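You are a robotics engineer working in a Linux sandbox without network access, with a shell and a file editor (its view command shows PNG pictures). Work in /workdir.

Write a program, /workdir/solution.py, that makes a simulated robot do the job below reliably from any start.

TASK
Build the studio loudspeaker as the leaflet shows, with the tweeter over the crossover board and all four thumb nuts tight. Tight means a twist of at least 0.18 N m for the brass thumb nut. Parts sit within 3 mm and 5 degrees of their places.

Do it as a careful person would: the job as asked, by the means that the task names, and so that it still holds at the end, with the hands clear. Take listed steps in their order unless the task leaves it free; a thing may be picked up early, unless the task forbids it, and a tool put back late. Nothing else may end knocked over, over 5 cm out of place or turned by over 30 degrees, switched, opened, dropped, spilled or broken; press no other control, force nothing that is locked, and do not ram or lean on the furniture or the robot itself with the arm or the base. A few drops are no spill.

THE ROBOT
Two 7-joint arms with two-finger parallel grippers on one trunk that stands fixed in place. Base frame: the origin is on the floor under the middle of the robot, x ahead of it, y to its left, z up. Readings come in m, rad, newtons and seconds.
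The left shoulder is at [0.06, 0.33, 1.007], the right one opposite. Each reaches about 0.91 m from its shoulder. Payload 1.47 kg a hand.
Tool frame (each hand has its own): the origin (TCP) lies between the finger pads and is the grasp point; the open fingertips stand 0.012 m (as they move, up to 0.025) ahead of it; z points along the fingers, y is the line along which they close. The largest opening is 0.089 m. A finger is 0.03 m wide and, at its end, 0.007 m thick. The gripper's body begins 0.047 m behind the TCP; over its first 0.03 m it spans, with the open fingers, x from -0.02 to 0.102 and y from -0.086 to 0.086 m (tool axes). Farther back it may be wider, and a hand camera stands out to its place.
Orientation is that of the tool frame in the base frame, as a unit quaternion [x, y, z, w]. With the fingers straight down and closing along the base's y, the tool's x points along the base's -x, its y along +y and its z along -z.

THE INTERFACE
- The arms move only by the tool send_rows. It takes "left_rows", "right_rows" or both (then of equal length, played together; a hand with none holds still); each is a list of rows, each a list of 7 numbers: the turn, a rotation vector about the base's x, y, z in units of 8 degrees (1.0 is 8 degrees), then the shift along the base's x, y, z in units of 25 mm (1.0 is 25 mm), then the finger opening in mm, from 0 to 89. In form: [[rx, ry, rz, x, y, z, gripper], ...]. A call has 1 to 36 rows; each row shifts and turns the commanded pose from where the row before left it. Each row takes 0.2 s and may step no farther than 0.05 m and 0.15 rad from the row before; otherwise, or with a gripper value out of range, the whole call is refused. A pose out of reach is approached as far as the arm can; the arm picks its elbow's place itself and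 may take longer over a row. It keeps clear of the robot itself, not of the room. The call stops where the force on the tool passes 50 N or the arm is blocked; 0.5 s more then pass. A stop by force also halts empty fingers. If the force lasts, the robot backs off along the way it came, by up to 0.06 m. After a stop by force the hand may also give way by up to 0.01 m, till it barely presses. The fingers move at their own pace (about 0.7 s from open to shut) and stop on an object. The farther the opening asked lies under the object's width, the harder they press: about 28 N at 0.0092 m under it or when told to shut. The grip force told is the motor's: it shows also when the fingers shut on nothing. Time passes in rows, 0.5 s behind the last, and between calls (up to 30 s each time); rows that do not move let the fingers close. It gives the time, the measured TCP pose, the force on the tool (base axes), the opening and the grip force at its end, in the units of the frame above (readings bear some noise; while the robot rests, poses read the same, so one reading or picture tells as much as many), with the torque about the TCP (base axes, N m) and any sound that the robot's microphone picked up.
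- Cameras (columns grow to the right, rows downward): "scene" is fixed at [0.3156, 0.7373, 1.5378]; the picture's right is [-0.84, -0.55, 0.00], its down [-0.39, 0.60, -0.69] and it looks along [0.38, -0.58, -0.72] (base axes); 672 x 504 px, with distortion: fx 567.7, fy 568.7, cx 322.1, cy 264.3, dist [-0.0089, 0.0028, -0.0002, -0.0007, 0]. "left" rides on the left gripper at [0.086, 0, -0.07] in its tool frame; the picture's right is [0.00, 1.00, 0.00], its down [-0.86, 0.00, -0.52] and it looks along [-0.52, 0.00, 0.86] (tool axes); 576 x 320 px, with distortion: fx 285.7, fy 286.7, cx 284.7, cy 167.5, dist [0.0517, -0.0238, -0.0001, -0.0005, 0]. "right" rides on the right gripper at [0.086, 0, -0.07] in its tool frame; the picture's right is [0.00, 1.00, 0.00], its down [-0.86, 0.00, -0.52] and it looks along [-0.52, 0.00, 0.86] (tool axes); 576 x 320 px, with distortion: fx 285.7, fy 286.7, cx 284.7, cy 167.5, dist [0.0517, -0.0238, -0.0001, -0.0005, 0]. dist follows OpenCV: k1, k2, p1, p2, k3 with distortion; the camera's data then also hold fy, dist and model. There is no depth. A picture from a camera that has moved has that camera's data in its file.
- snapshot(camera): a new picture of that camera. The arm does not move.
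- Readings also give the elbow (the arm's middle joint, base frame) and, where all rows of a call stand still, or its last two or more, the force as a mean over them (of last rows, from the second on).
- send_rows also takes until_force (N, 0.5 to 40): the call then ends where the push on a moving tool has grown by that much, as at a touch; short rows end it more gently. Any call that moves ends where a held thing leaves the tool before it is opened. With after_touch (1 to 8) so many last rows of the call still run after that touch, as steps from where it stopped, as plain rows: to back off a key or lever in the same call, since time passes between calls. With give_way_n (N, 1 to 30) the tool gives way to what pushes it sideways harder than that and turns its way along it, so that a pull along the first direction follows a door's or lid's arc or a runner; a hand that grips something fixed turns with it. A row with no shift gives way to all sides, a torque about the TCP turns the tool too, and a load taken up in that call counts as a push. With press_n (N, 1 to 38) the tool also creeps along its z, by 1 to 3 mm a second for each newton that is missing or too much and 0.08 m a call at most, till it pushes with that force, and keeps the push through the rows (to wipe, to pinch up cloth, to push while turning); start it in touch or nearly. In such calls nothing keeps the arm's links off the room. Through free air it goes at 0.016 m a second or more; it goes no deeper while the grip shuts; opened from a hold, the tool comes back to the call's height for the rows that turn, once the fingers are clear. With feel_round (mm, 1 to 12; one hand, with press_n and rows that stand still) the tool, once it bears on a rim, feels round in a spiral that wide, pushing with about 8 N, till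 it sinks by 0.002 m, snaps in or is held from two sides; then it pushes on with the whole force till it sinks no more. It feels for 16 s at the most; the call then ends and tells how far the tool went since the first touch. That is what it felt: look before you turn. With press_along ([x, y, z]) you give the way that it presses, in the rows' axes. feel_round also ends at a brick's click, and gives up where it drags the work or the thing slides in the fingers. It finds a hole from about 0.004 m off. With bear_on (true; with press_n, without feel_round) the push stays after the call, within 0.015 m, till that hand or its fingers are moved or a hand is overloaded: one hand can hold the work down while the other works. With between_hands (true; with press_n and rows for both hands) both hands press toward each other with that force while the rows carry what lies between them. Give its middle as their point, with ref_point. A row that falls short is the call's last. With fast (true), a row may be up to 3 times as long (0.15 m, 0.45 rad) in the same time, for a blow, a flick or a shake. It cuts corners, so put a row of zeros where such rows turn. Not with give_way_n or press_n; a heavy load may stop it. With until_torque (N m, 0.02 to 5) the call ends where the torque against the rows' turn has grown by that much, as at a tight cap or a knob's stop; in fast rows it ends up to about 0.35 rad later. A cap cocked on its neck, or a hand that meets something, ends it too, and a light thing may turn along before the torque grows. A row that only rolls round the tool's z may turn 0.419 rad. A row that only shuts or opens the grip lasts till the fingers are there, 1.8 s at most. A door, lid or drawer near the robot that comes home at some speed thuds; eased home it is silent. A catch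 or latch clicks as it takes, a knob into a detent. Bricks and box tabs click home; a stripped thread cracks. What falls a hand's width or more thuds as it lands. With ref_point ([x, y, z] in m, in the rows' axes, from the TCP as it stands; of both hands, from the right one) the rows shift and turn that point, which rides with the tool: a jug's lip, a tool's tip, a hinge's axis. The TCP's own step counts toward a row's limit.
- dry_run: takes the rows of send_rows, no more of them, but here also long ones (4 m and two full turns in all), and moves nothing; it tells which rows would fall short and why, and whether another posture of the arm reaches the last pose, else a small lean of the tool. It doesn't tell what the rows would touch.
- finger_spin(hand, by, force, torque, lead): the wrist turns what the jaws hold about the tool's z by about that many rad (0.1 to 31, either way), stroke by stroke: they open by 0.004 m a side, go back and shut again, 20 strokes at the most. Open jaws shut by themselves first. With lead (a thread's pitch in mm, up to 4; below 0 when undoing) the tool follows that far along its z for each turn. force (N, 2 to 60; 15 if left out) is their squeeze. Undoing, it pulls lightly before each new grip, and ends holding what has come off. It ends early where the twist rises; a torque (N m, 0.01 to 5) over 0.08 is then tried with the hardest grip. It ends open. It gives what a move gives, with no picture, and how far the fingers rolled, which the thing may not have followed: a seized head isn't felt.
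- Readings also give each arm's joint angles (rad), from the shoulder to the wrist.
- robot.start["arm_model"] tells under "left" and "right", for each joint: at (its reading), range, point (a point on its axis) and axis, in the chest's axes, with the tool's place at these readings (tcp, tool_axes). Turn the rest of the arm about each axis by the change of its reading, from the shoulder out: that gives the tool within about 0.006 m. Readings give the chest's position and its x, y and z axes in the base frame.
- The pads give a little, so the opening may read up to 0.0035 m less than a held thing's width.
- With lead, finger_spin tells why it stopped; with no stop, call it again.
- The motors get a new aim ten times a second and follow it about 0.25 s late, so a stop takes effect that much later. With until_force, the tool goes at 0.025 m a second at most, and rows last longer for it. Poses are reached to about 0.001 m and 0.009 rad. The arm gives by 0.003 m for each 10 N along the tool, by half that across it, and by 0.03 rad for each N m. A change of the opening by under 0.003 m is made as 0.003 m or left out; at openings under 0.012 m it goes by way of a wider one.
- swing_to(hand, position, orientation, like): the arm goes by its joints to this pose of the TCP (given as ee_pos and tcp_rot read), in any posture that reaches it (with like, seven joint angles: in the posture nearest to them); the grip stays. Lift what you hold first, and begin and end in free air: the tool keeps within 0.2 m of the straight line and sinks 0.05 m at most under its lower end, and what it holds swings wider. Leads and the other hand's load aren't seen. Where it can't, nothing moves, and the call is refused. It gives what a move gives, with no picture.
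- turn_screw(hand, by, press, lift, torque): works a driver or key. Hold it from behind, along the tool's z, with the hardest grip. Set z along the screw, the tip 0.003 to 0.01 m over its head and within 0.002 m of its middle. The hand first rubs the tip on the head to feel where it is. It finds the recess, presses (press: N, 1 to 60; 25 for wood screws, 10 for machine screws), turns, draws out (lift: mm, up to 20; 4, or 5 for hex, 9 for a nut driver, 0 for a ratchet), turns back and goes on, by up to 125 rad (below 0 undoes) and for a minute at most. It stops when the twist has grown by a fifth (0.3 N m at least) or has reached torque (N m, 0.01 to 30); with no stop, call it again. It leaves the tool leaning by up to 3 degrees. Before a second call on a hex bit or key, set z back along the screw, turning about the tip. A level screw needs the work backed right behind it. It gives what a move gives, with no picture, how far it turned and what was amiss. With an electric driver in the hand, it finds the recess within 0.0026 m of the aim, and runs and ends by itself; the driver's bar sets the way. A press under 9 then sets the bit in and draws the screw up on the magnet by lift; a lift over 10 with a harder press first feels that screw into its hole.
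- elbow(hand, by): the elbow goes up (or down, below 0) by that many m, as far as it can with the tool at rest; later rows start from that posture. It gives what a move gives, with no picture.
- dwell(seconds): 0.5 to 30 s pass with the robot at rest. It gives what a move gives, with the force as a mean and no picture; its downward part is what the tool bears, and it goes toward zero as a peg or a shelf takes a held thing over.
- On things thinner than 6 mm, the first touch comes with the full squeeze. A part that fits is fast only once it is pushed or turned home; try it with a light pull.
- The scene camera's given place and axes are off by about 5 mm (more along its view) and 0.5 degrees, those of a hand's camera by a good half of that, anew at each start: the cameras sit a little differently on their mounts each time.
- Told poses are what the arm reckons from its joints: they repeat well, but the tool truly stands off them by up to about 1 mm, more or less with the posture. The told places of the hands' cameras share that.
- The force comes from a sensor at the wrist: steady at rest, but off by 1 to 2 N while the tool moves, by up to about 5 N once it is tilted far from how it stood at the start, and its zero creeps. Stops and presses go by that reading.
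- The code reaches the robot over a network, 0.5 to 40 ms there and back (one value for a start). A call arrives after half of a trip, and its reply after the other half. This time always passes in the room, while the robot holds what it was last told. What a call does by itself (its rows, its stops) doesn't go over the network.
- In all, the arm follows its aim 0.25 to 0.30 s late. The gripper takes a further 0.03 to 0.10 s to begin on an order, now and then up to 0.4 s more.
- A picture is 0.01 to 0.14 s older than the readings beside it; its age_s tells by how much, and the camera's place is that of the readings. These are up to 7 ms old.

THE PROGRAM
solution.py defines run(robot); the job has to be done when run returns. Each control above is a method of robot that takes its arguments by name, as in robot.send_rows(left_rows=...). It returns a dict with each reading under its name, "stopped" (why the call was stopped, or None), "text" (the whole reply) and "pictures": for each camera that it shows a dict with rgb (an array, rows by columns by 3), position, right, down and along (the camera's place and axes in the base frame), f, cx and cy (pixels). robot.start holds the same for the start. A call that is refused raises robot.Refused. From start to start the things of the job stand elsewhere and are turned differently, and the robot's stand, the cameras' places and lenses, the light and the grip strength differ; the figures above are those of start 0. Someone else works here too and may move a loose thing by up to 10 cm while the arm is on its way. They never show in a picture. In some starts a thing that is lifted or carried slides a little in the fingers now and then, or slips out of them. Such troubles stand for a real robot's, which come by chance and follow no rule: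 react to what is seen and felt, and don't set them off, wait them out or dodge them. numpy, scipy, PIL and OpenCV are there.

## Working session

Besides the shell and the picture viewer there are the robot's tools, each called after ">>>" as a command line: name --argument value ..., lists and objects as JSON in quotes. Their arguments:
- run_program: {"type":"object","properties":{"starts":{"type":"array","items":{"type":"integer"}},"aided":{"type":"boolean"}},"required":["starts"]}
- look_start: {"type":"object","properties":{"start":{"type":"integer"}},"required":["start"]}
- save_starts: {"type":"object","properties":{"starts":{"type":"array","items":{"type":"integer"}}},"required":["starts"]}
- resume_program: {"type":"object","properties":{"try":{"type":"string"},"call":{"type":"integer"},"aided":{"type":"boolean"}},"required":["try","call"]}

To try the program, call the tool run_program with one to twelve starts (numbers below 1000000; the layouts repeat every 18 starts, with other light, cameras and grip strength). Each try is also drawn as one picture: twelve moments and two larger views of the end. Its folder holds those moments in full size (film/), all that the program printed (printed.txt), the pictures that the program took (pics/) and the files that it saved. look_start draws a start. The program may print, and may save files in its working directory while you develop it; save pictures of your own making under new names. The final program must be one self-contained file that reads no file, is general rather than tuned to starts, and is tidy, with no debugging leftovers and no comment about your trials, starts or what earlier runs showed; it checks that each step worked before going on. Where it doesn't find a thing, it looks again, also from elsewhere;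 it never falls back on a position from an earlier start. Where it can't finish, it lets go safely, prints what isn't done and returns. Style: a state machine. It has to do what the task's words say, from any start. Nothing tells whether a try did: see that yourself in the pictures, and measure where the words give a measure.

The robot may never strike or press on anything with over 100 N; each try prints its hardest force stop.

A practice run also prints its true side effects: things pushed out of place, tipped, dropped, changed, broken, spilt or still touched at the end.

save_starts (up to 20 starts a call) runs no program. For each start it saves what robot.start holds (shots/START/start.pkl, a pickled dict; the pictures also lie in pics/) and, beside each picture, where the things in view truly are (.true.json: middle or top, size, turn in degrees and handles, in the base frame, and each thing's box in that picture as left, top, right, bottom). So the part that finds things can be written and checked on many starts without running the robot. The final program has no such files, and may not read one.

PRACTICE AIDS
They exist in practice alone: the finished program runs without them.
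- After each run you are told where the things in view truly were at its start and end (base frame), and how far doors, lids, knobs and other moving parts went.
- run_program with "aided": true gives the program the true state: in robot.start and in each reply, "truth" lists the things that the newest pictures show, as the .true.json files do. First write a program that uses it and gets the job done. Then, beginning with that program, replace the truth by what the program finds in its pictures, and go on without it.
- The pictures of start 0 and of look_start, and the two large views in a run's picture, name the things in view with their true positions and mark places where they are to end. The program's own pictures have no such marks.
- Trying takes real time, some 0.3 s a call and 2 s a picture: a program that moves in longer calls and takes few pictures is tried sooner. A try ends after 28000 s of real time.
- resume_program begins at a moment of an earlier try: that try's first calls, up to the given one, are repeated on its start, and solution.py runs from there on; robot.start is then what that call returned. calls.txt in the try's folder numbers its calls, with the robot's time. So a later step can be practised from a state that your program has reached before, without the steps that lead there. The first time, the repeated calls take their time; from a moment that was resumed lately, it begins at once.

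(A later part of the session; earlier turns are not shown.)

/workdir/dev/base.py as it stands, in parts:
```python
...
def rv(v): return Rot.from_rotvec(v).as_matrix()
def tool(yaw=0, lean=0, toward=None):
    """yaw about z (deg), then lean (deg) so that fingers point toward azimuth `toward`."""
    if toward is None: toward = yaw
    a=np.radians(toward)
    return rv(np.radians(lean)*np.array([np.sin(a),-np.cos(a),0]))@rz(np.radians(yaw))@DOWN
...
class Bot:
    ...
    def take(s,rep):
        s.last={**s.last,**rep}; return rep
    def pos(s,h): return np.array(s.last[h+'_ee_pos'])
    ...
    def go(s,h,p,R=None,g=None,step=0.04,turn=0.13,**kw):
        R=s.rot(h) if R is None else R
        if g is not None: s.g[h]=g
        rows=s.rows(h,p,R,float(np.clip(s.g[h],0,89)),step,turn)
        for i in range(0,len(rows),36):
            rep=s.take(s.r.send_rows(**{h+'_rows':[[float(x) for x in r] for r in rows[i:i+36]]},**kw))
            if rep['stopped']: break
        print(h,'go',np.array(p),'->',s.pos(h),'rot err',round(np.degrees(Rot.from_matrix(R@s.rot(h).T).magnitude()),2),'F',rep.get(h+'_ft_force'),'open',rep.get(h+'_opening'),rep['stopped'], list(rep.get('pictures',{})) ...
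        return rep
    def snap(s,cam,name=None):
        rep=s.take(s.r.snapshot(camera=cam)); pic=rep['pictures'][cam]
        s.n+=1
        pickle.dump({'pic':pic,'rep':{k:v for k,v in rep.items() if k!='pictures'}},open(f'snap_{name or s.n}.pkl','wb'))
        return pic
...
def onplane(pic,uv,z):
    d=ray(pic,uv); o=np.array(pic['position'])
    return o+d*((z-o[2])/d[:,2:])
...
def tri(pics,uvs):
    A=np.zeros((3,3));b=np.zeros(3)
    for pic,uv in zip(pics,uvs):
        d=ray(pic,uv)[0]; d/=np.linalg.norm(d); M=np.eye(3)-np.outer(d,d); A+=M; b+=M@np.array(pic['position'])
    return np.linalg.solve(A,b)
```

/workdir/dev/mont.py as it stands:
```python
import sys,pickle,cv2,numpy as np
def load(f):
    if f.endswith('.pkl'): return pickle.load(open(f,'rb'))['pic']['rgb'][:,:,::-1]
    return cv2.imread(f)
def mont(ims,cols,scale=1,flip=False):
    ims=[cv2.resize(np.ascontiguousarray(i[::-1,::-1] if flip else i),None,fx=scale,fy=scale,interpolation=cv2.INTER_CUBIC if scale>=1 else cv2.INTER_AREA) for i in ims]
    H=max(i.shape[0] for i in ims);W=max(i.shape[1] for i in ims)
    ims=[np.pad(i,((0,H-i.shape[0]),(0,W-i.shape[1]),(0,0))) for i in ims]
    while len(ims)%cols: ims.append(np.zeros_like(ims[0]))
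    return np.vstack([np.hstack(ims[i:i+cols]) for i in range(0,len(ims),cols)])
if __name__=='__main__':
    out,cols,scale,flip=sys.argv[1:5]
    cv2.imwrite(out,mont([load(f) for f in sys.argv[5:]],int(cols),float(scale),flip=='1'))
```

View /workdir/my/a.png

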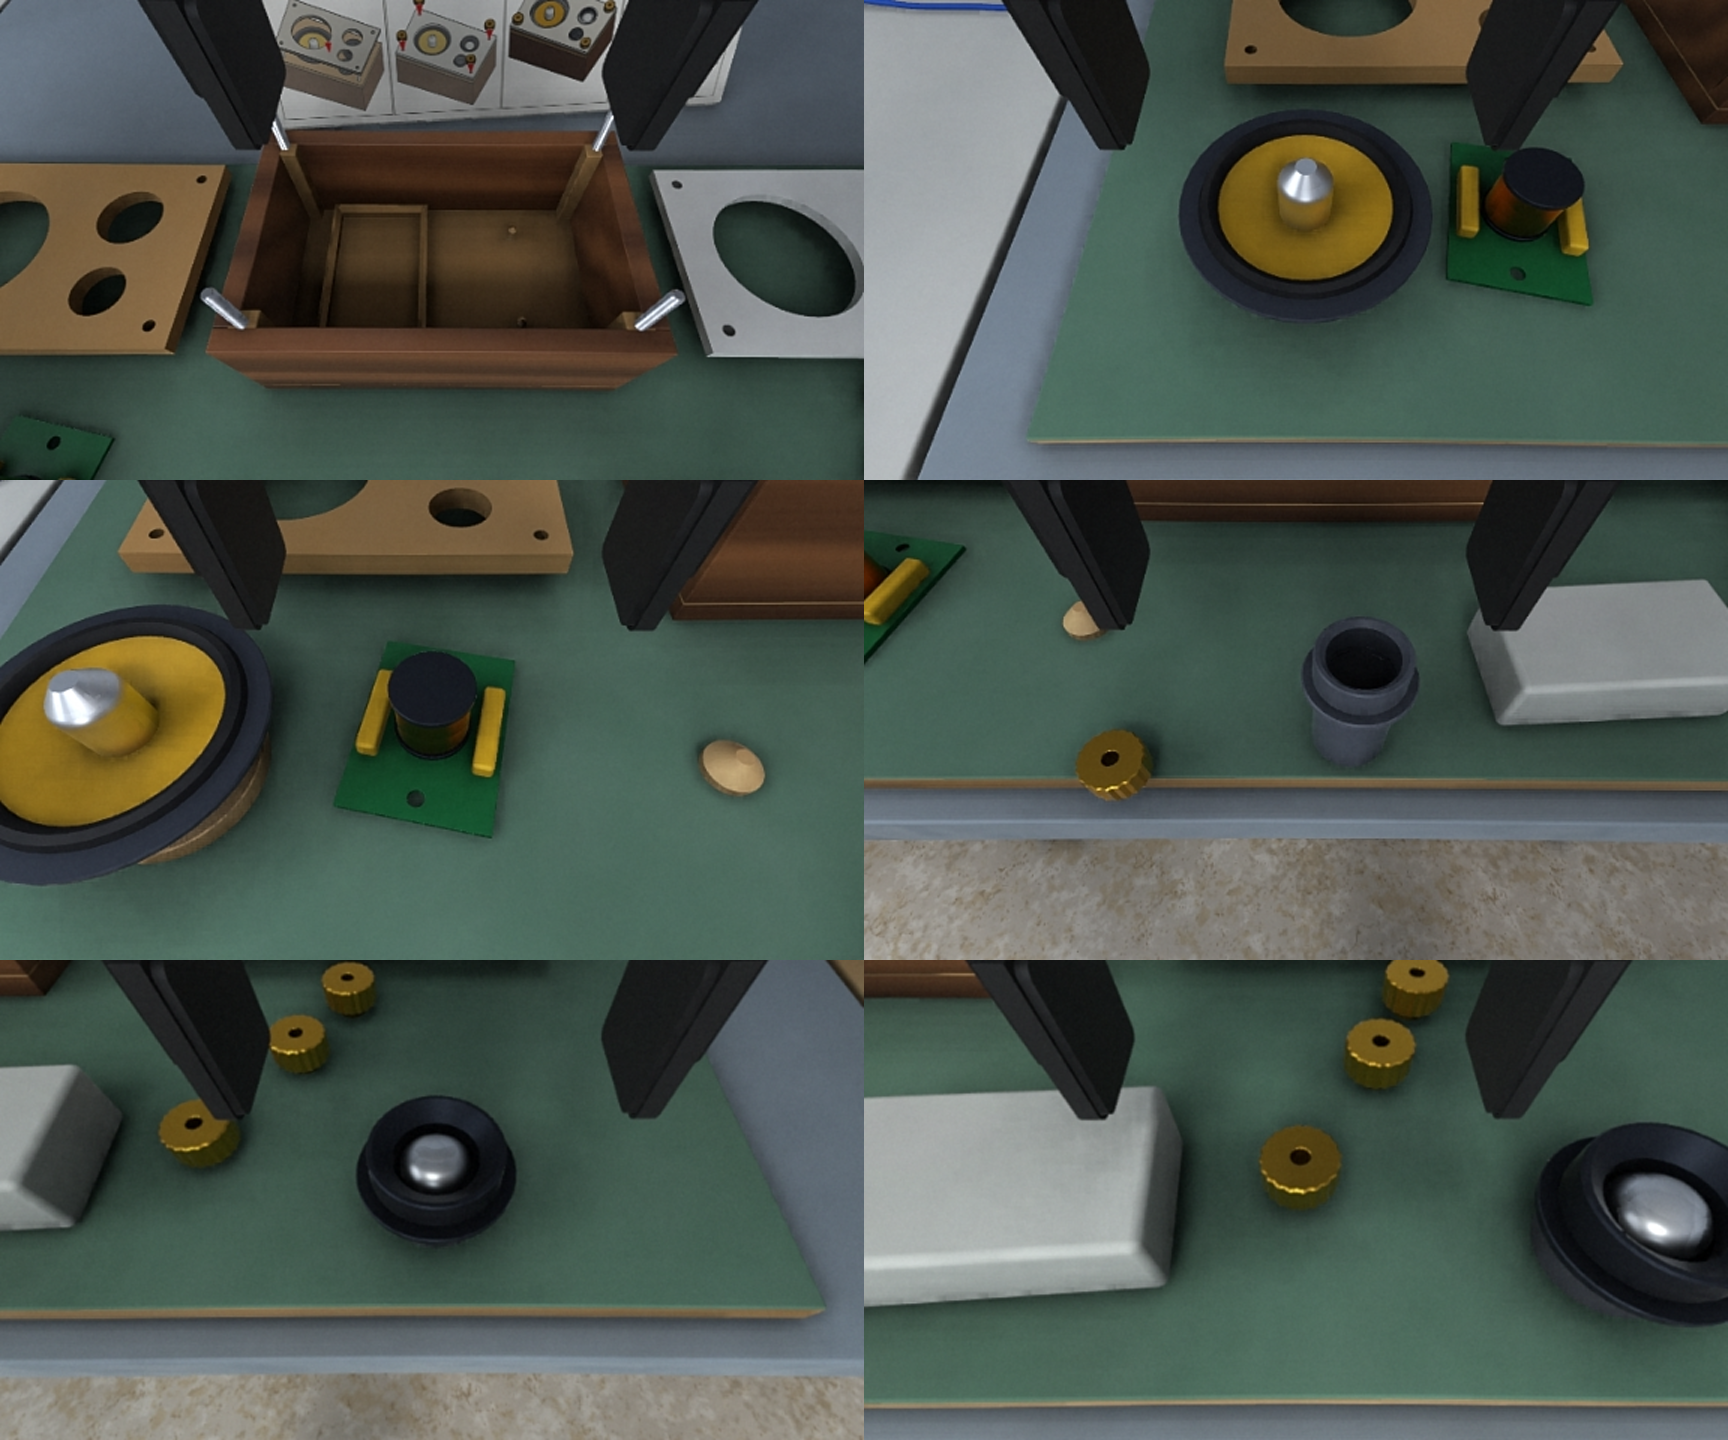

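```bash
cd /workdir; cat > dev/explore2.py <<'EOF'
def run(robot):
    b=Bot(robot)
    # gripper shape: right hand seen by the left camera
    b.go('left',[0.45,0.30,1.10],tool(0,0))
    b.go('right',[0.50,-0.08,1.00],tool(0,0))
    b.go('left',[0.50,0.10,1.06],tool(-90,55)); b.snap('left','g0')
    b.go('right',[0.50,-0.08,1.00],tool(60,0))
    b.go('right',[0.50,-0.08,1.00],tool(90,0)); b.snap('left','g1')
    b.go('right',[0.50,-0.08,1.00],g=56); b.take(robot.send_rows(right_rows=[[0,0,0,0,0,0,56]])); b.snap('left','g2')
    b.go('right',[0.50,-0.08,1.00],g=26); b.take(robot.send_rows(right_rows=[[0,0,0,0,0,0,26]])); b.snap('left','g3')
    b.go('right',[0.50,-0.08,1.00],tool(0,0)); b.snap('left','g4')
    b.go('right',[0.42,-0.30,1.05],tool(0,0),g=89)
    h='left'
    b.go(h,[0.55,0.2,1.05],tool(0,0))
    views=[((0.72,0.12,0.93),tool(0,0)),((0.71,0.12,0.95),tool(0,-15)),((0.70,0.14,0.95),tool(-45,0)),((0.70,0.12,0.95),tool(-90,0)),
           ((0.70,0.14,0.95),tool(-135,0)),((0.70,0.12,0.95),tool(-180,15,0)),((0.74,0.395,0.93),tool(-180,15,0)),((0.73,0.395,0.86),tool(-180,25,0)),
           ((0.73,0.395,0.88),tool(-90,0)),((0.73,0.395,0.88),tool(0,0))]
    for i,(p,R) in enumerate(views):
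        b.go(h,p,R); b.snap(h,f'c{i}')
    b.go(h,[0.62,0.2,0.95],tool(-90,0))
    b.go(h,[0.653,0.12,0.90],tool(-90,0),g=40)
    b.go(h,[0.653,0.12,0.84],tool(-90,0),until_force=5)
    b.snap(h,'wall')
    print(b.take(robot.send_rows(left_rows=[[0,0,0,0,0,0,0]]))['text']); b.g[h]=0
    for k in range(7):
        rep=b.go(h,b.pos(h)+[-0.01,0,0],until_force=15)
        if rep['stopped']: break
    b.take(robot.send_rows(left_rows=[[0,0,0,0,0,0,40]])); b.g[h]=40
    b.go(h,b.pos(h)+[0,0,0.12]); b.snap(h,'after'); b.snap('scene','after_scene')
EOF
cat dev/base.py dev/explore2.py > solution.py
python3 -c "
import sys; sys.path.insert(0,'dev')
from base import *
L=lambda n: pickle.load(open(f'runs/002_start0/snap_{n}.pkl','rb'))['pic']
def uv(x,y): return (575-(x%864)/1.5,319-(y%480)/1.5)
print('peg',onplane(L('part3'),uv(732,768),0.757))
print('wall',tri([L('part0'),L('leaf6')],[uv(612,130),uv(1407,838)]))
print('wall near',onplane(L('part0'),[uv(207,352),uv(677,352),uv(270,130),uv(612,130)],0.83))
"
```

```text
peg [[0.5623 0.2303 0.757 ]]
wall [0.7953 0.0032 0.8274]
wall near [[0.6494 0.2282 0.83  ]
 [0.6498 0.0042 0.83  ]
 [0.792  0.2269 0.83  ]
 [0.7923 0.0048 0.83  ]]
```

```bash
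cd /workdir; sed -i 's/0.653,0.12,0.84\]/0.653,0.12,0.833]/; s/range(7)/range(6)/' dev/explore2.py; cat dev/base.py dev/explore2.py > solution.py
```

```text
(no output)
```

>>> run_program --starts '[0]'

```text
start 0: the program ran to its end; ended at 46 s after 52 calls; force stops 0; side effects: none; picture: runs/003_start0/film.png
truly, at the start (base frame, m): crossover board middle [0.584, 0.353, 0.769], turned 79.0 degrees; damping block middle [0.535, -0.014, 0.767], turned 3.0 degrees; baffle board middle [0.735, 0.395, 0.774], turned -90.0 degrees; woofer middle [0.565, 0.46, 0.784], turned -90.0 degrees; tweeter middle [0.522, -0.198, 0.769], turned 51.0 degrees; bass port tube middle [0.501, 0.1, 0.78], turned -31.0 degrees; loudspeaker face plate middle [0.735, -0.155, 0.772], turned -90.0 degrees; brass thumb nut middle [0.639, -0.154, 0.761], turned 0.0 degrees; brass thumb nut middle [0.598, -0.135, 0.761], turned -88.0 degrees; brass thumb nut middle [0.481, 0.194, 0.761], turned 178.0 degrees; brass thumb nut middle [0.546, -0.105, 0.761], turned 139.0 degrees; loudspeaker kit board middle [0.655, 0.12, 0.754], turned -90.0 degrees; loudspeaker cabinet middle [0.717, 0.12, 0.814], turned -90.0 degrees
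truly, at the end (base frame, m): crossover board middle [0.584, 0.353, 0.769], turned 79.0 degrees; damping block middle [0.535, -0.014, 0.767], turned 3.0 degrees; baffle board middle [0.735, 0.395, 0.774], turned -90.0 degrees; woofer middle [0.565, 0.46, 0.784], turned -90.0 degrees; tweeter middle [0.522, -0.198, 0.769], turned 51.0 degrees; bass port tube middle [0.501, 0.1, 0.78], turned -31.0 degrees; loudspeaker face plate middle [0.735, -0.155, 0.772], turned -90.0 degrees; brass thumb nut middle [0.639, -0.154, 0.761], turned 0.0 degrees; brass thumb nut middle [0.598, -0.135, 0.761], turned -88.0 degrees; brass thumb nut middle [0.481, 0.194, 0.761], turned 178.0 degrees; brass thumb nut middle [0.546, -0.105, 0.761], turned 139.0 degrees; loudspeaker cabinet middle [0.717, 0.12, 0.814], turned -90.0 degrees; loudspeaker kit board middle [0.655, 0.12, 0.754], turned -90.0 degrees
378 0.9453] rot err 99.11 F [0.3, 0.0, 0.3] open 0.0888 None []
left go [0.7  0.12 0.95] -> [0.7029 0.1377 0.9453] rot err 144.46 F [0.3, -0.1, 0.1] open 0.0888 None []
left go [0.74  0.395 0.93 ] -> [0.703  0.1377 0.9453] rot err 144.46 F [0.3, 0.0, 0.2] open 0.0888 None []
left go [0.73  0.395 0.86 ] -> [0.703  0.1377 0.9453] rot err 145.04 F [0.3, 0.0, 0.3] open 0.0888 None []
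left go [0.73  0.395 0.88 ] -> [0.7024 0.1388 0.9447] rot err 53.64 F [0.1, -0.2, 0.0] open 0.0888 None []
left go [0.73  0.395 0.88 ] -> [0.7294 0.3953 0.8804] rot err 0.26 F [0.2, -0.5, 0.1] open 0.0888 None []
left go [0.62 0.2  0.95] -> [0.6964 0.3358 0.9016] rot err 63.04 F [0.1, -0.1, 0.1] open 0.0888 None []
left go [0.653 0.12  0.9  ] -> [0.6964 0.3359 0.9016] rot err 63.04 F [0.0, 0.0, 0.1] open 0.0404 None []
left go [0.653 0.12  0.833] -> [0.6956 0.3353 0.9007] rot err 62.59 F [0.2, 0.0, 0.0] open 0.0404 None []
t: 37.9
left_ee_pos: [0.6956, 0.3353, 0.9007]
left_tcp_rot: [0.238, 0.971, 0.001, 0.001]
left_ft_force: [0.2, 0.1, 0.1]
left_mean force: [0.18, 0.02, -0.01]
left_wrist_torque: [0.0, 0.04, 0.0]
left_opening: 0.0
left_grip_force: 21.1
left_joint angles: [2.421, -1.482, -1.29, 1.269, -1.573, 1.864, -3.061]
left_elbow: [0.3121, 0.4841, 1.0483]
right_ee_pos: [0.4203, -0.3, 1.0498]
right_tcp_rot: [0.0, 1.0, 0.002, 0.002]
right_ft_force: [-0.1, -0.1, 0.1]
right_mean force: [-0.06, -0.05, 0.06]
right_wrist_torque: [0.0, -0.01, 0.0]
right_opening: 0.0888
right_grip_force: 0.0
right_joint angles: [-0.838, 1.724, 2.541, 2.026, -1.196, 2.494, -1.847]
right_elbow: [0.28, -0.5301, 1.0051]
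left joints allow a turn about the tool's z of: [0.0, -6.109]
chest position: [-0.0, 0.0, 1.0069]
chest axes: [[1.0, 0.0, 0.0], [0.0, 1.0, 0.0], [0.0, 0.0, 1.0]]
left go [0.6856 0.3353 0.9007] -> [0.6851 0.3352 0.9012] rot err 0.18 F [0.5, -0.3, -0.1] open 0.0 None []
left go [0.6751 0.3352 0.9012] -> [0.6756 0.3345 0.9007] rot err 0.0 F [0.2, -0.1, 0.4] open 0.0 None []
left go [0.6656 0.3345 0.9007] -> [0.6653 0.3346 0.9009] rot err 0.18 F [-0.1, 0.1, 0.0] open 0.0 None []
left go [0.6553 0.3346 0.9009] -> [0.655  0.3346 0.9007] rot err 0.11 F [0.2, -0.3, 0.2] open 0.0 None []
left go [0.645  0.3346 0.9007] -> [0.6454 0.3351 0.9013] rot err 0.14 F [0.1, -0.1, 0.3] open 0.0 None []
left go [0.6354 0.3351 0.9013] -> [0.6358 0.3347 0.9009] rot err 0.14 F [0.2, 0.0, 0.2] open 0.0 None []
left go [0.6358 0.3347 1.0209] -> [0.6361 0.3349 1.0216] rot err 0.18 F [0.5, 0.2, -0.4] open 0.04 None []
```

```bash
cd /workdir; head -14 runs/003_start0/printed.txt | cut -c1-130; python3 -c "
import pickle
for n in ['g0','g1','g4','c0','c1','c2','c3']:
    r=pickle.load(open(f'runs/003_start0/snap_{n}.pkl','rb'))['rep']; print(n,r['left_joint angles'],r['right_joint angles'])
for n in ['part0','part1','part2','part4','rpart0','rpart2','rpart3']:
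    r=pickle.load(open(f'runs/002_start0/snap_{n}.pkl','rb'))['rep']; print(n,r['left_joint angles'],r['right_joint angles'])
"; python3 dev/mont.py my/a.png 2 1.3 1 runs/003_start0/snap_g{0,1,2,3}.pkl
```

```text
left go [0.45 0.3  1.1 ] -> [0.45   0.2995 1.0999] rot err 0.11 F [0.0, -0.1, 0.1] open 0.0888 None []
right go [ 0.5  -0.08  1.  ] -> [ 0.5006 -0.08    1.0003] rot err 0.2 F [-0.1, -0.1, 0.5] open 0.0888 None []
left go [0.5  0.1  1.06] -> [0.4873 0.149  1.0714] rot err 24.82 F [0.8, -0.2, -1.6] open 0.0888 None []
right go [ 0.5  -0.08  1.  ] -> [ 0.5004 -0.08    1.    ] rot err 0.28 F [-0.1, 0.1, 0.1] open 0.0888 None []
right go [ 0.5  -0.08  1.  ] -> [ 0.5007 -0.0808  0.9989] rot err 17.25 F [0.0, 0.1, -0.5] open 0.0888 None []
right go [ 0.5  -0.08  1.  ] -> [ 0.4997 -0.0803  1.0005] rot err 0.0 F [-0.1, 0.0, 0.0] open 0.056 None []
right go [ 0.5  -0.08  1.  ] -> [ 0.4997 -0.0803  1.0005] rot err 0.0 F [0.1, 0.0, 0.0] open 0.026 None []
right go [ 0.5  -0.08  1.  ] -> [ 0.4993 -0.0795  1.0006] rot err 0.34 F [0.2, 0.0, 0.0] open 0.026 None []
right go [ 0.42 -0.3   1.05] -> [ 0.4203 -0.3005  1.05  ] rot err 0.26 F [-0.2, -0.3, -0.2] open 0.0888 None []
left go [0.55 0.2  1.05] -> [0.5509 0.2002 1.0496] rot err 0.32 F [0.2, -0.2, 0.4] open 0.0888 None []
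left go [0.72 0.12 0.93] -> [0.7194 0.1218 0.9295] rot err 0.5 F [0.9, 0.6, 0.6] open 0.0888 None []
left go [0.71 0.12 0.95] -> [0.719  0.1198 0.9296] rot err 14.89 F [0.2, -0.1, 0.2] open 0.0888 None []
left go [0.7  0.14 0.95] -> [0.7028 0.1373 0.9455] rot err 9.12 F [0.2, 0.3, 1.0] open 0.0888 None []
left go [0.7  0.12 0.95] -> [0.703  0.1378 0.9453] rot err 54.11 F [0.2, 0.0, 0.2] open 0.0888 None []Traceback (most recent call last):
  File "<string>", line 4, in <module>
    r=pickle.load(open(f'runs/003_start0/snap_{n}.pkl','rb'))['rep']; print(n,r['left_joint angles'],r['right_joint angles'])
                                                                              ~^^^^^^^^^^^^^^^^^^^^^
KeyError: 'left_joint angles'
```

View /workdir/my/a.png

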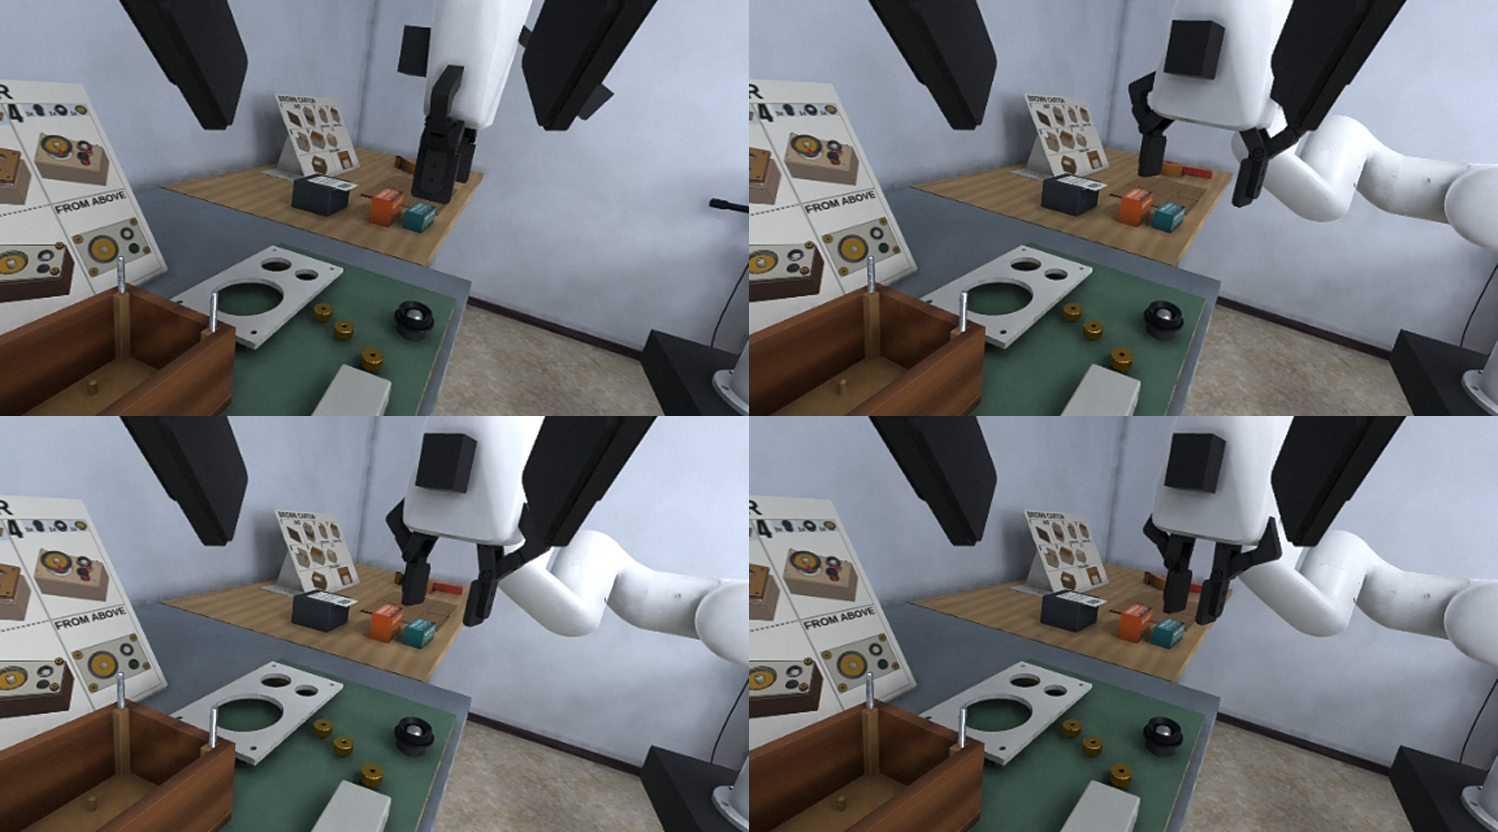

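```bash
cd /workdir; cat >> dev/base.py <<'EOF'
class Kin:
    def __init__(s,start,h):
        m=start['arm_model'][h]; s.at=np.array(m['at']); s.rng=np.array(m['range']); c=np.array(start['chest position'])
        s.pt=np.array(m['point'])+c; s.ax=np.array(m['axis']); s.ax/=np.linalg.norm(s.ax,axis=1)[:,None]
        s.tcp=np.array(m['tcp'])+c; s.R=Rot.from_matrix(np.array(m['tool_axes']).T).as_matrix()
    def fk(s,q):
        R=np.eye(3); t=np.zeros(3); P=[];A=[]
        for i in range(7):
            P.append(R@s.pt[i]+t); A.append(R@s.ax[i])
            Q=rv(s.ax[i]*(q[i]-s.at[i])); t=R@(s.pt[i]-Q@s.pt[i])+t; R=R@Q
        return R@s.tcp+t,R@s.R,np.array(P),np.array(A)
    def ik(s,p,R,q,rest=None):
        q=np.array(q,float)
        for it in range(200):
            t,Q,P,A=s.fk(q); e=np.r_[p-t,0.3*Rot.from_matrix(R@Q.T).as_rotvec()]
            J=np.vstack([np.cross(A,t-P).T,0.3*A.T]); Ji=J.T@np.linalg.inv(J@J.T+1e-4*np.eye(6))
            d=Ji@e
            if it<150: d+=(np.eye(7)-Ji@J)@(-0.3*q*np.array([0,0,1,0,1,0,0]))
            q+=d*min(1,0.2/max(np.abs(d).max(),1e-9))
        return q,np.linalg.norm(e)
EOF
python3 -c "
import sys; sys.path.insert(0,'dev')
from base import *
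S=pickle.load(open(f'shots/0/start.pkl','rb'))
for h,sg in (('left',1),('right',-1)):
    k=Kin(S,h)
    for q in ([0,0,0,0,0,0,0],[0.3,0.3,0,1.5,0,1.2,0],[0,0.3,0,1.5,0,1.2,0.3]):
        t,R,P,A=k.fk(q); print(h,q,t,R.T.round(2).tolist(),P[3])
    for p,yaw in (((0.45,0.25,1.05),0),((0.45,0.25,1.05),180),((0.64,0.0,0.85),180),((0.64,0.0,0.85),90)):
        print(p,yaw,k.ik(np.array(p)*[1,sg,1],tool(yaw*sg),[0,0.3,0,1.5,0,1.2,0 if yaw else -2.5]))
"
```

```text
left [0, 0, 0, 0, 0, 0, 0] [-0.0411  0.3299  1.8893] [[-1.0, 0.0, 0.0], [-0.0, -1.0, -0.0], [0.0, -0.0, 1.0]] [0.1125 0.33   1.2999]
left [0.3, 0.3, 0, 1.5, 0, 1.2, 0] [0.6313 0.1531 1.0353] [[0.95, -0.29, 0.14], [-0.3, -0.96, 0.0], [0.13, -0.04, -0.99]] [0.1906 0.2896 1.2713]
left [0, 0.3, 0, 1.5, 0, 1.2, 0.3] [0.658  0.3298 1.0353] [[0.95, 0.3, 0.13], [0.29, -0.96, 0.04], [0.14, -0.0, -0.99]] [0.1967 0.33   1.2713]
(0.45, 0.25, 1.05) 0 (array([ 0.2022, -0.2747,  0.    ,  2.086 , -0.    ,  1.3303, -2.9392]), np.float64(2.435364184191653e-16))
(0.45, 0.25, 1.05) 180 (array([ 0.202 , -0.275 ,  0.    ,  2.0863, -0.    ,  1.3303,  0.2021]), np.float64(3.4711831956158465e-16))
(0.64, 0.0, 0.85) 180 (array([ 0.5171,  0.8079, -0.    ,  1.1996, -0.0001,  1.1341,  0.5173]), np.float64(3.0603608653154066e-16))
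(0.64, 0.0, 0.85) 90 (array([ 0.5171,  0.8083, -0.    ,  1.1989, -0.0001,  1.1344, -1.0536]), np.float64(4.0747726880440154e-16))
right [0, 0, 0, 0, 0, 0, 0] [-0.041  -0.3301  1.8893] [[-1.0, 0.0, -0.0], [-0.0, -1.0, -0.0], [-0.0, -0.0, 1.0]] [ 0.1125 -0.33    1.2999]
right [0.3, 0.3, 0, 1.5, 0, 1.2, 0] [ 0.6314 -0.1534  1.0353] [[0.95, 0.29, 0.14], [0.3, -0.96, 0.0], [0.13, 0.04, -0.99]] [ 0.1906 -0.2896  1.2713]
right [0, 0.3, 0, 1.5, 0, 1.2, 0.3] [ 0.658  -0.3301  1.0353] [[0.95, -0.3, 0.13], [-0.29, -0.96, -0.04], [0.14, -0.0, -0.99]] [ 0.1967 -0.33    1.2713]
(0.45, 0.25, 1.05) 0 (array([ 0.2025, -0.2746, -0.    ,  2.086 ,  0.0001,  1.3302, -2.9392]), np.float64(2.324063786598833e-16))
(0.45, 0.25, 1.05) 180 (array([ 0.2025, -0.275 , -0.    ,  2.0864,  0.0001,  1.3302,  0.2024]), np.float64(2.913315109885265e-16))
(0.64, 0.0, 0.85) 180 (array([0.5174, 0.808 , 0.0001, 1.1993, 0.0001, 1.1343, 0.5173]), np.float64(2.1180556532229424e-16))
(0.64, 0.0, 0.85) 90 (array([ 0.5173,  0.8082,  0.0001,  1.199 ,  0.0001,  1.1344, -1.0536]), np.float64(1.6265142135671097e-16))
```

```bash
cd /workdir; cat >> dev/base.py <<'EOF'
def T(head=0,lean=0,toward=0): return tool(head+180,lean,toward)
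def std(b,h,p,R):
    k=Kin(b.r.start,h); q,e=k.ik(np.array(p),R,[0,0.3,0,1.5,0,1.2,0])
    rep=b.take(b.r.swing_to(hand=h,position=list(map(float,p)),orientation=list(map(float,Rot.from_matrix(R).as_quat())),like=list(map(float,q))))
    print('swing',h,q,rep[h+'_joint angles'],rep['stopped'],rep['t'])
EOF
sed -i "s/rep\['stopped'\], list(rep.get('pictures',{})))/rep['stopped'], s.last[h+'_joint angles'])/" dev/base.py
cat > dev/explore3.py <<'EOF'
def run(robot):
    b=Bot(robot)
    std(b,'right',[0.48,-0.33,1.05],T(0))
    std(b,'left',[0.48,0.33,1.05],T(0))
    h='left'
    views=[((0.70,0.12,0.95),T(0)),((0.72,0.12,0.95),T(0,20)),((0.74,0.12,0.91),T(0,30)),((0.70,0.12,0.93),T(-45)),((0.70,0.06,0.93),T(-90,15)),
           ((0.70,0.12,0.93),T(-135)),((0.70,0.12,0.93),T(-45)),((0.70,0.12,0.93),T(45)),((0.70,0.17,0.93),T(90)),((0.73,0.395,0.88),T(90)),
           ((0.75,0.395,0.88),T(0,25)),((0.72,0.395,0.88),T(0)),((0.72,0.395,0.88),T(-90)),((0.58,0.353,0.86),T(0,25)),((0.565,0.46,0.87),T(0,25)),
           ((0.565,0.56,0.88),T(0,0)),((0.565,0.55,0.80),T(90,40,-90)),((0.565,0.55,0.90),T(90,0)),((0.50,0.10,0.92),T(0,0)),((0.50,0.10,0.86),T(0,25)),((0.50,0.10,0.86),T(90,0))]
    for i,(p,R) in enumerate(views):
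        b.go(h,p,R); b.snap(h,f'c{i}')
    b.go(h,[0.55,0.12,0.95],T(90))
    b.go(h,[0.653,0.12,0.93],T(90),g=40)
    b.go(h,[0.653,0.12,0.833],T(90),until_force=5)
    b.snap(h,'wall')
    b.take(robot.send_rows(left_rows=[[0,0,0,0,0,0,0]])); b.g[h]=0
    for k in range(6):
        rep=b.go(h,b.pos(h)+[-0.01,0,0],until_force=15)
        if rep['stopped']: break
    b.take(robot.send_rows(left_rows=[[0,0,0,0,0,0,40]])); b.g[h]=40
    b.go(h,b.pos(h)+[0,0,0.12]); b.snap(h,'after'); b.snap('scene','after_scene')
EOF
cat dev/base.py dev/explore3.py > solution.py
```

```text
(no output)
```

>>> run_program --starts '[0]'

```text
start 0: the program ran to its end; ended at 74 s after 59 calls; force stops 0; side effects: none; picture: runs/004_start0/film.png
truly, at the start (base frame, m): crossover board middle [0.584, 0.353, 0.769], turned 79.0 degrees; damping block middle [0.535, -0.014, 0.767], turned 3.0 degrees; baffle board middle [0.735, 0.395, 0.774], turned -90.0 degrees; woofer middle [0.565, 0.46, 0.784], turned -90.0 degrees; tweeter middle [0.522, -0.198, 0.769], turned 51.0 degrees; bass port tube middle [0.501, 0.1, 0.78], turned -31.0 degrees; loudspeaker face plate middle [0.735, -0.155, 0.772], turned -90.0 degrees; brass thumb nut middle [0.639, -0.154, 0.761], turned 0.0 degrees; brass thumb nut middle [0.598, -0.135, 0.761], turned -88.0 degrees; brass thumb nut middle [0.481, 0.194, 0.761], turned 178.0 degrees; brass thumb nut middle [0.546, -0.105, 0.761], turned 139.0 degrees; loudspeaker kit board middle [0.655, 0.12, 0.754], turned -90.0 degrees; loudspeaker cabinet middle [0.717, 0.12, 0.814], turned -90.0 degrees
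truly, at the end (base frame, m): crossover board middle [0.584, 0.353, 0.769], turned 79.0 degrees; damping block middle [0.535, -0.014, 0.767], turned 3.0 degrees; baffle board middle [0.735, 0.395, 0.774], turned -90.0 degrees; woofer middle [0.565, 0.46, 0.784], turned -90.0 degrees; tweeter middle [0.522, -0.198, 0.769], turned 51.0 degrees; bass port tube middle [0.501, 0.1, 0.78], turned -31.0 degrees; loudspeaker face plate middle [0.735, -0.155, 0.772], turned -90.0 degrees; brass thumb nut middle [0.639, -0.154, 0.761], turned 0.0 degrees; brass thumb nut middle [0.598, -0.135, 0.761], turned -88.0 degrees; brass thumb nut middle [0.481, 0.194, 0.761], turned 178.0 degrees; brass thumb nut middle [0.546, -0.105, 0.761], turned 139.0 degrees; loudspeaker cabinet middle [0.66, 0.121, 0.814], turned -90.0 degrees; loudspeaker kit board middle [0.655, 0.12, 0.754], turned -90.0 degrees; loudspeaker leaflet middle [0.991, 0.069, 0.873], turned -85.0 degrees
-0.574, 0.117, 0.325, 2.379, 0.328, 0.241, -0.562]
left go [0.565 0.56  0.88 ] -> [0.5639 0.5613 0.8803] rot err 0.43 F [-0.3, -0.2, -0.1] open 0.0888 None [-0.55, 0.372, 0.136, 1.817, -0.068, 0.958, -0.38]
left go [0.565 0.55  0.8  ] -> [0.5662 0.5491 0.7993] rot err 0.26 F [0.6, -0.4, -1.2] open 0.0888 None [-0.644, 0.798, 0.017, 1.433, 0.546, 1.393, 0.709]
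left go [0.565 0.55  0.9  ] -> [0.5643 0.5498 0.9008] rot err 0.23 F [0.0, 0.2, 0.0] open 0.0888 None [-0.271, 0.332, -0.157, 1.815, 0.059, 1.0, 1.124]
left go [0.5  0.1  0.92] -> [0.5012 0.0998 0.92  ] rot err 0.36 F [0.0, -0.2, 0.7] open 0.0888 None [0.194, 0.148, 0.302, 2.007, -0.058, 0.998, 0.524]
left go [0.5  0.1  0.86] -> [0.4996 0.1001 0.8596] rot err 0.17 F [0.7, -0.6, -0.3] open 0.0888 None [0.26, 0.082, 0.229, 2.41, -0.703, 0.333, 1.115]
left go [0.5  0.1  0.86] -> [0.4997 0.1001 0.8597] rot err 0.23 F [0.3, -0.2, 0.1] open 0.0888 None [0.293, 0.225, 0.195, 2.093, -0.061, 0.829, 2.093]
left go [0.55 0.12 0.95] -> [0.5497 0.1208 0.9493] rot err 0.3 F [0.4, -0.2, 0.0] open 0.0888 None [0.251, 0.223, 0.168, 1.819, -0.04, 1.1, 2.005]
left go [0.653 0.12  0.93 ] -> [0.6534 0.1197 0.9304] rot err 0.2 F [0.3, 0.1, 0.2] open 0.0404 None [0.209, 0.59, 0.185, 1.339, -0.108, 1.222, 1.974]
left go [0.653 0.12  0.833] -> [0.653  0.1197 0.8331] rot err 0.18 F [0.3, 0.0, 0.2] open 0.0404 None [0.218, 0.684, 0.161, 1.471, -0.12, 0.998, 1.979]
left go [0.643  0.1197 0.8331] -> [0.6455 0.1207 0.8331] rot err 0.49 F [6.9, -1.0, 0.5] open 0.012 None [0.218, 0.649, 0.161, 1.529, -0.12, 0.965, 1.984]
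left go [0.6355 0.1207 0.8331] -> [0.6359 0.1212 0.8331] rot err 0.08 F [7.1, -0.7, 0.2] open 0.012 None [0.22, 0.62, 0.162, 1.58, -0.119, 0.946, 1.991]
left go [0.6259 0.1212 0.8331] -> [0.6257 0.1212 0.8331] rot err 0.0 F [5.8, 0.0, 0.2] open 0.012 None [0.222, 0.586, 0.162, 1.632, -0.115, 0.925, 1.998]
left go [0.6157 0.1212 0.8331] -> [0.6161 0.121  0.8336] rot err 0.0 F [6.6, 0.7, 0.1] open 0.012 None [0.222, 0.559, 0.164, 1.677, -0.113, 0.908, 2.002]
left go [0.6061 0.121  0.8336] -> [0.6058 0.1212 0.8333] rot err 0.11 F [5.5, 0.6, 0.4] open 0.012 None [0.225, 0.527, 0.166, 1.728, -0.112, 0.888, 2.007]
left go [0.5958 0.1212 0.8333] -> [0.5957 0.1214 0.8334] rot err 0.16 F [6.1, -0.1, 0.3] open 0.012 None [0.225, 0.499, 0.168, 1.773, -0.106, 0.871, 2.014]
left go [0.5957 0.1214 0.9534] -> [0.5925 0.1202 0.9528] rot err 0.57 F [0.3, -0.1, -0.3] open 0.0396 None [0.229, 0.365, 0.175, 1.613, -0.066, 1.176, 1.99]
```

```bash
cd /workdir; head -12 runs/004_start0/printed.txt | cut -c1-190; python3 dev/mont.py my/a.png 2 1.5 0 runs/004_start0/snap_c{1,2,4,10,13,16}.pkl
```

```text
swing right [ 0.0002 -0.2013 -0.      2.0164  0.0001  1.3264  0.    ] [0.042, -0.202, -0.042, 2.016, -0.005, 1.326, 0.003] None 3.7
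swing left [-0.0003 -0.2012  0.      2.0163 -0.      1.3265 -0.0002] [0.014, -0.199, -0.012, 2.018, -0.002, 1.325, 0.005] None 7.1
left go [0.7  0.12 0.95] -> [0.6989 0.1206 0.9515] rot err 0.0 F [0.3, 0.1, 0.2] open 0.0888 None [0.262, 0.796, 0.108, 0.932, -0.079, 1.417, 0.351]
left go [0.72 0.12 0.95] -> [0.7202 0.1199 0.949 ] rot err 0.26 F [0.8, -0.2, -0.3] open 0.0888 None [0.293, 0.55, 0.058, 1.452, -0.197, 0.819, 0.445]
left go [0.74 0.12 0.91] -> [0.7401 0.1204 0.9104] rot err 0.15 F [1.1, -0.4, -0.5] open 0.0888 None [0.34, 0.576, -0.023, 1.602, -0.316, 0.485, 0.567]
left go [0.7  0.12 0.93] -> [0.6998 0.1201 0.93  ] rot err 0.28 F [0.3, -0.3, 0.0] open 0.0888 None [0.176, 0.815, 0.265, 0.979, -0.192, 1.372, -0.382]
left go [0.7  0.06 0.93] -> [0.6997 0.0591 0.9304] rot err 0.26 F [0.6, 0.0, 0.1] open 0.0888 None [0.178, 0.667, 0.367, 1.319, -0.405, 0.977, -0.937]
left go [0.7  0.12 0.93] -> [0.7001 0.1211 0.9296] rot err 0.12 F [0.1, -0.1, 0.3] open 0.0888 None [0.054, 0.852, 0.51, 0.976, -0.38, 1.395, -1.878]
left go [0.7  0.12 0.93] -> [0.6998 0.1189 0.9294] rot err 0.32 F [0.2, 0.1, 0.2] open 0.0888 None [0.19, 0.815, 0.244, 0.977, -0.18, 1.37, -0.386]
left go [0.7  0.12 0.93] -> [0.7    0.1207 0.9299] rot err 0.37 F [0.0, 0.0, 0.2] open 0.0888 None [0.326, 0.801, -0.021, 0.981, 0.016, 1.361, 1.089]
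left go [0.7  0.17 0.93] -> [0.6995 0.1686 0.9296] rot err 0.36 F [0.0, -0.2, 0.2] open 0.0888 None [0.319, 0.723, -0.12, 1.121, 0.084, 1.302, 1.782]
left go [0.73  0.395 0.88 ] -> [0.7312 0.3946 0.8799] rot err 0.49 F [0.2, 0.0, 0.0] open 0.0888 None [0.003, 0.82, -0.168, 1.103, 0.124, 1.223, 1.414]
```

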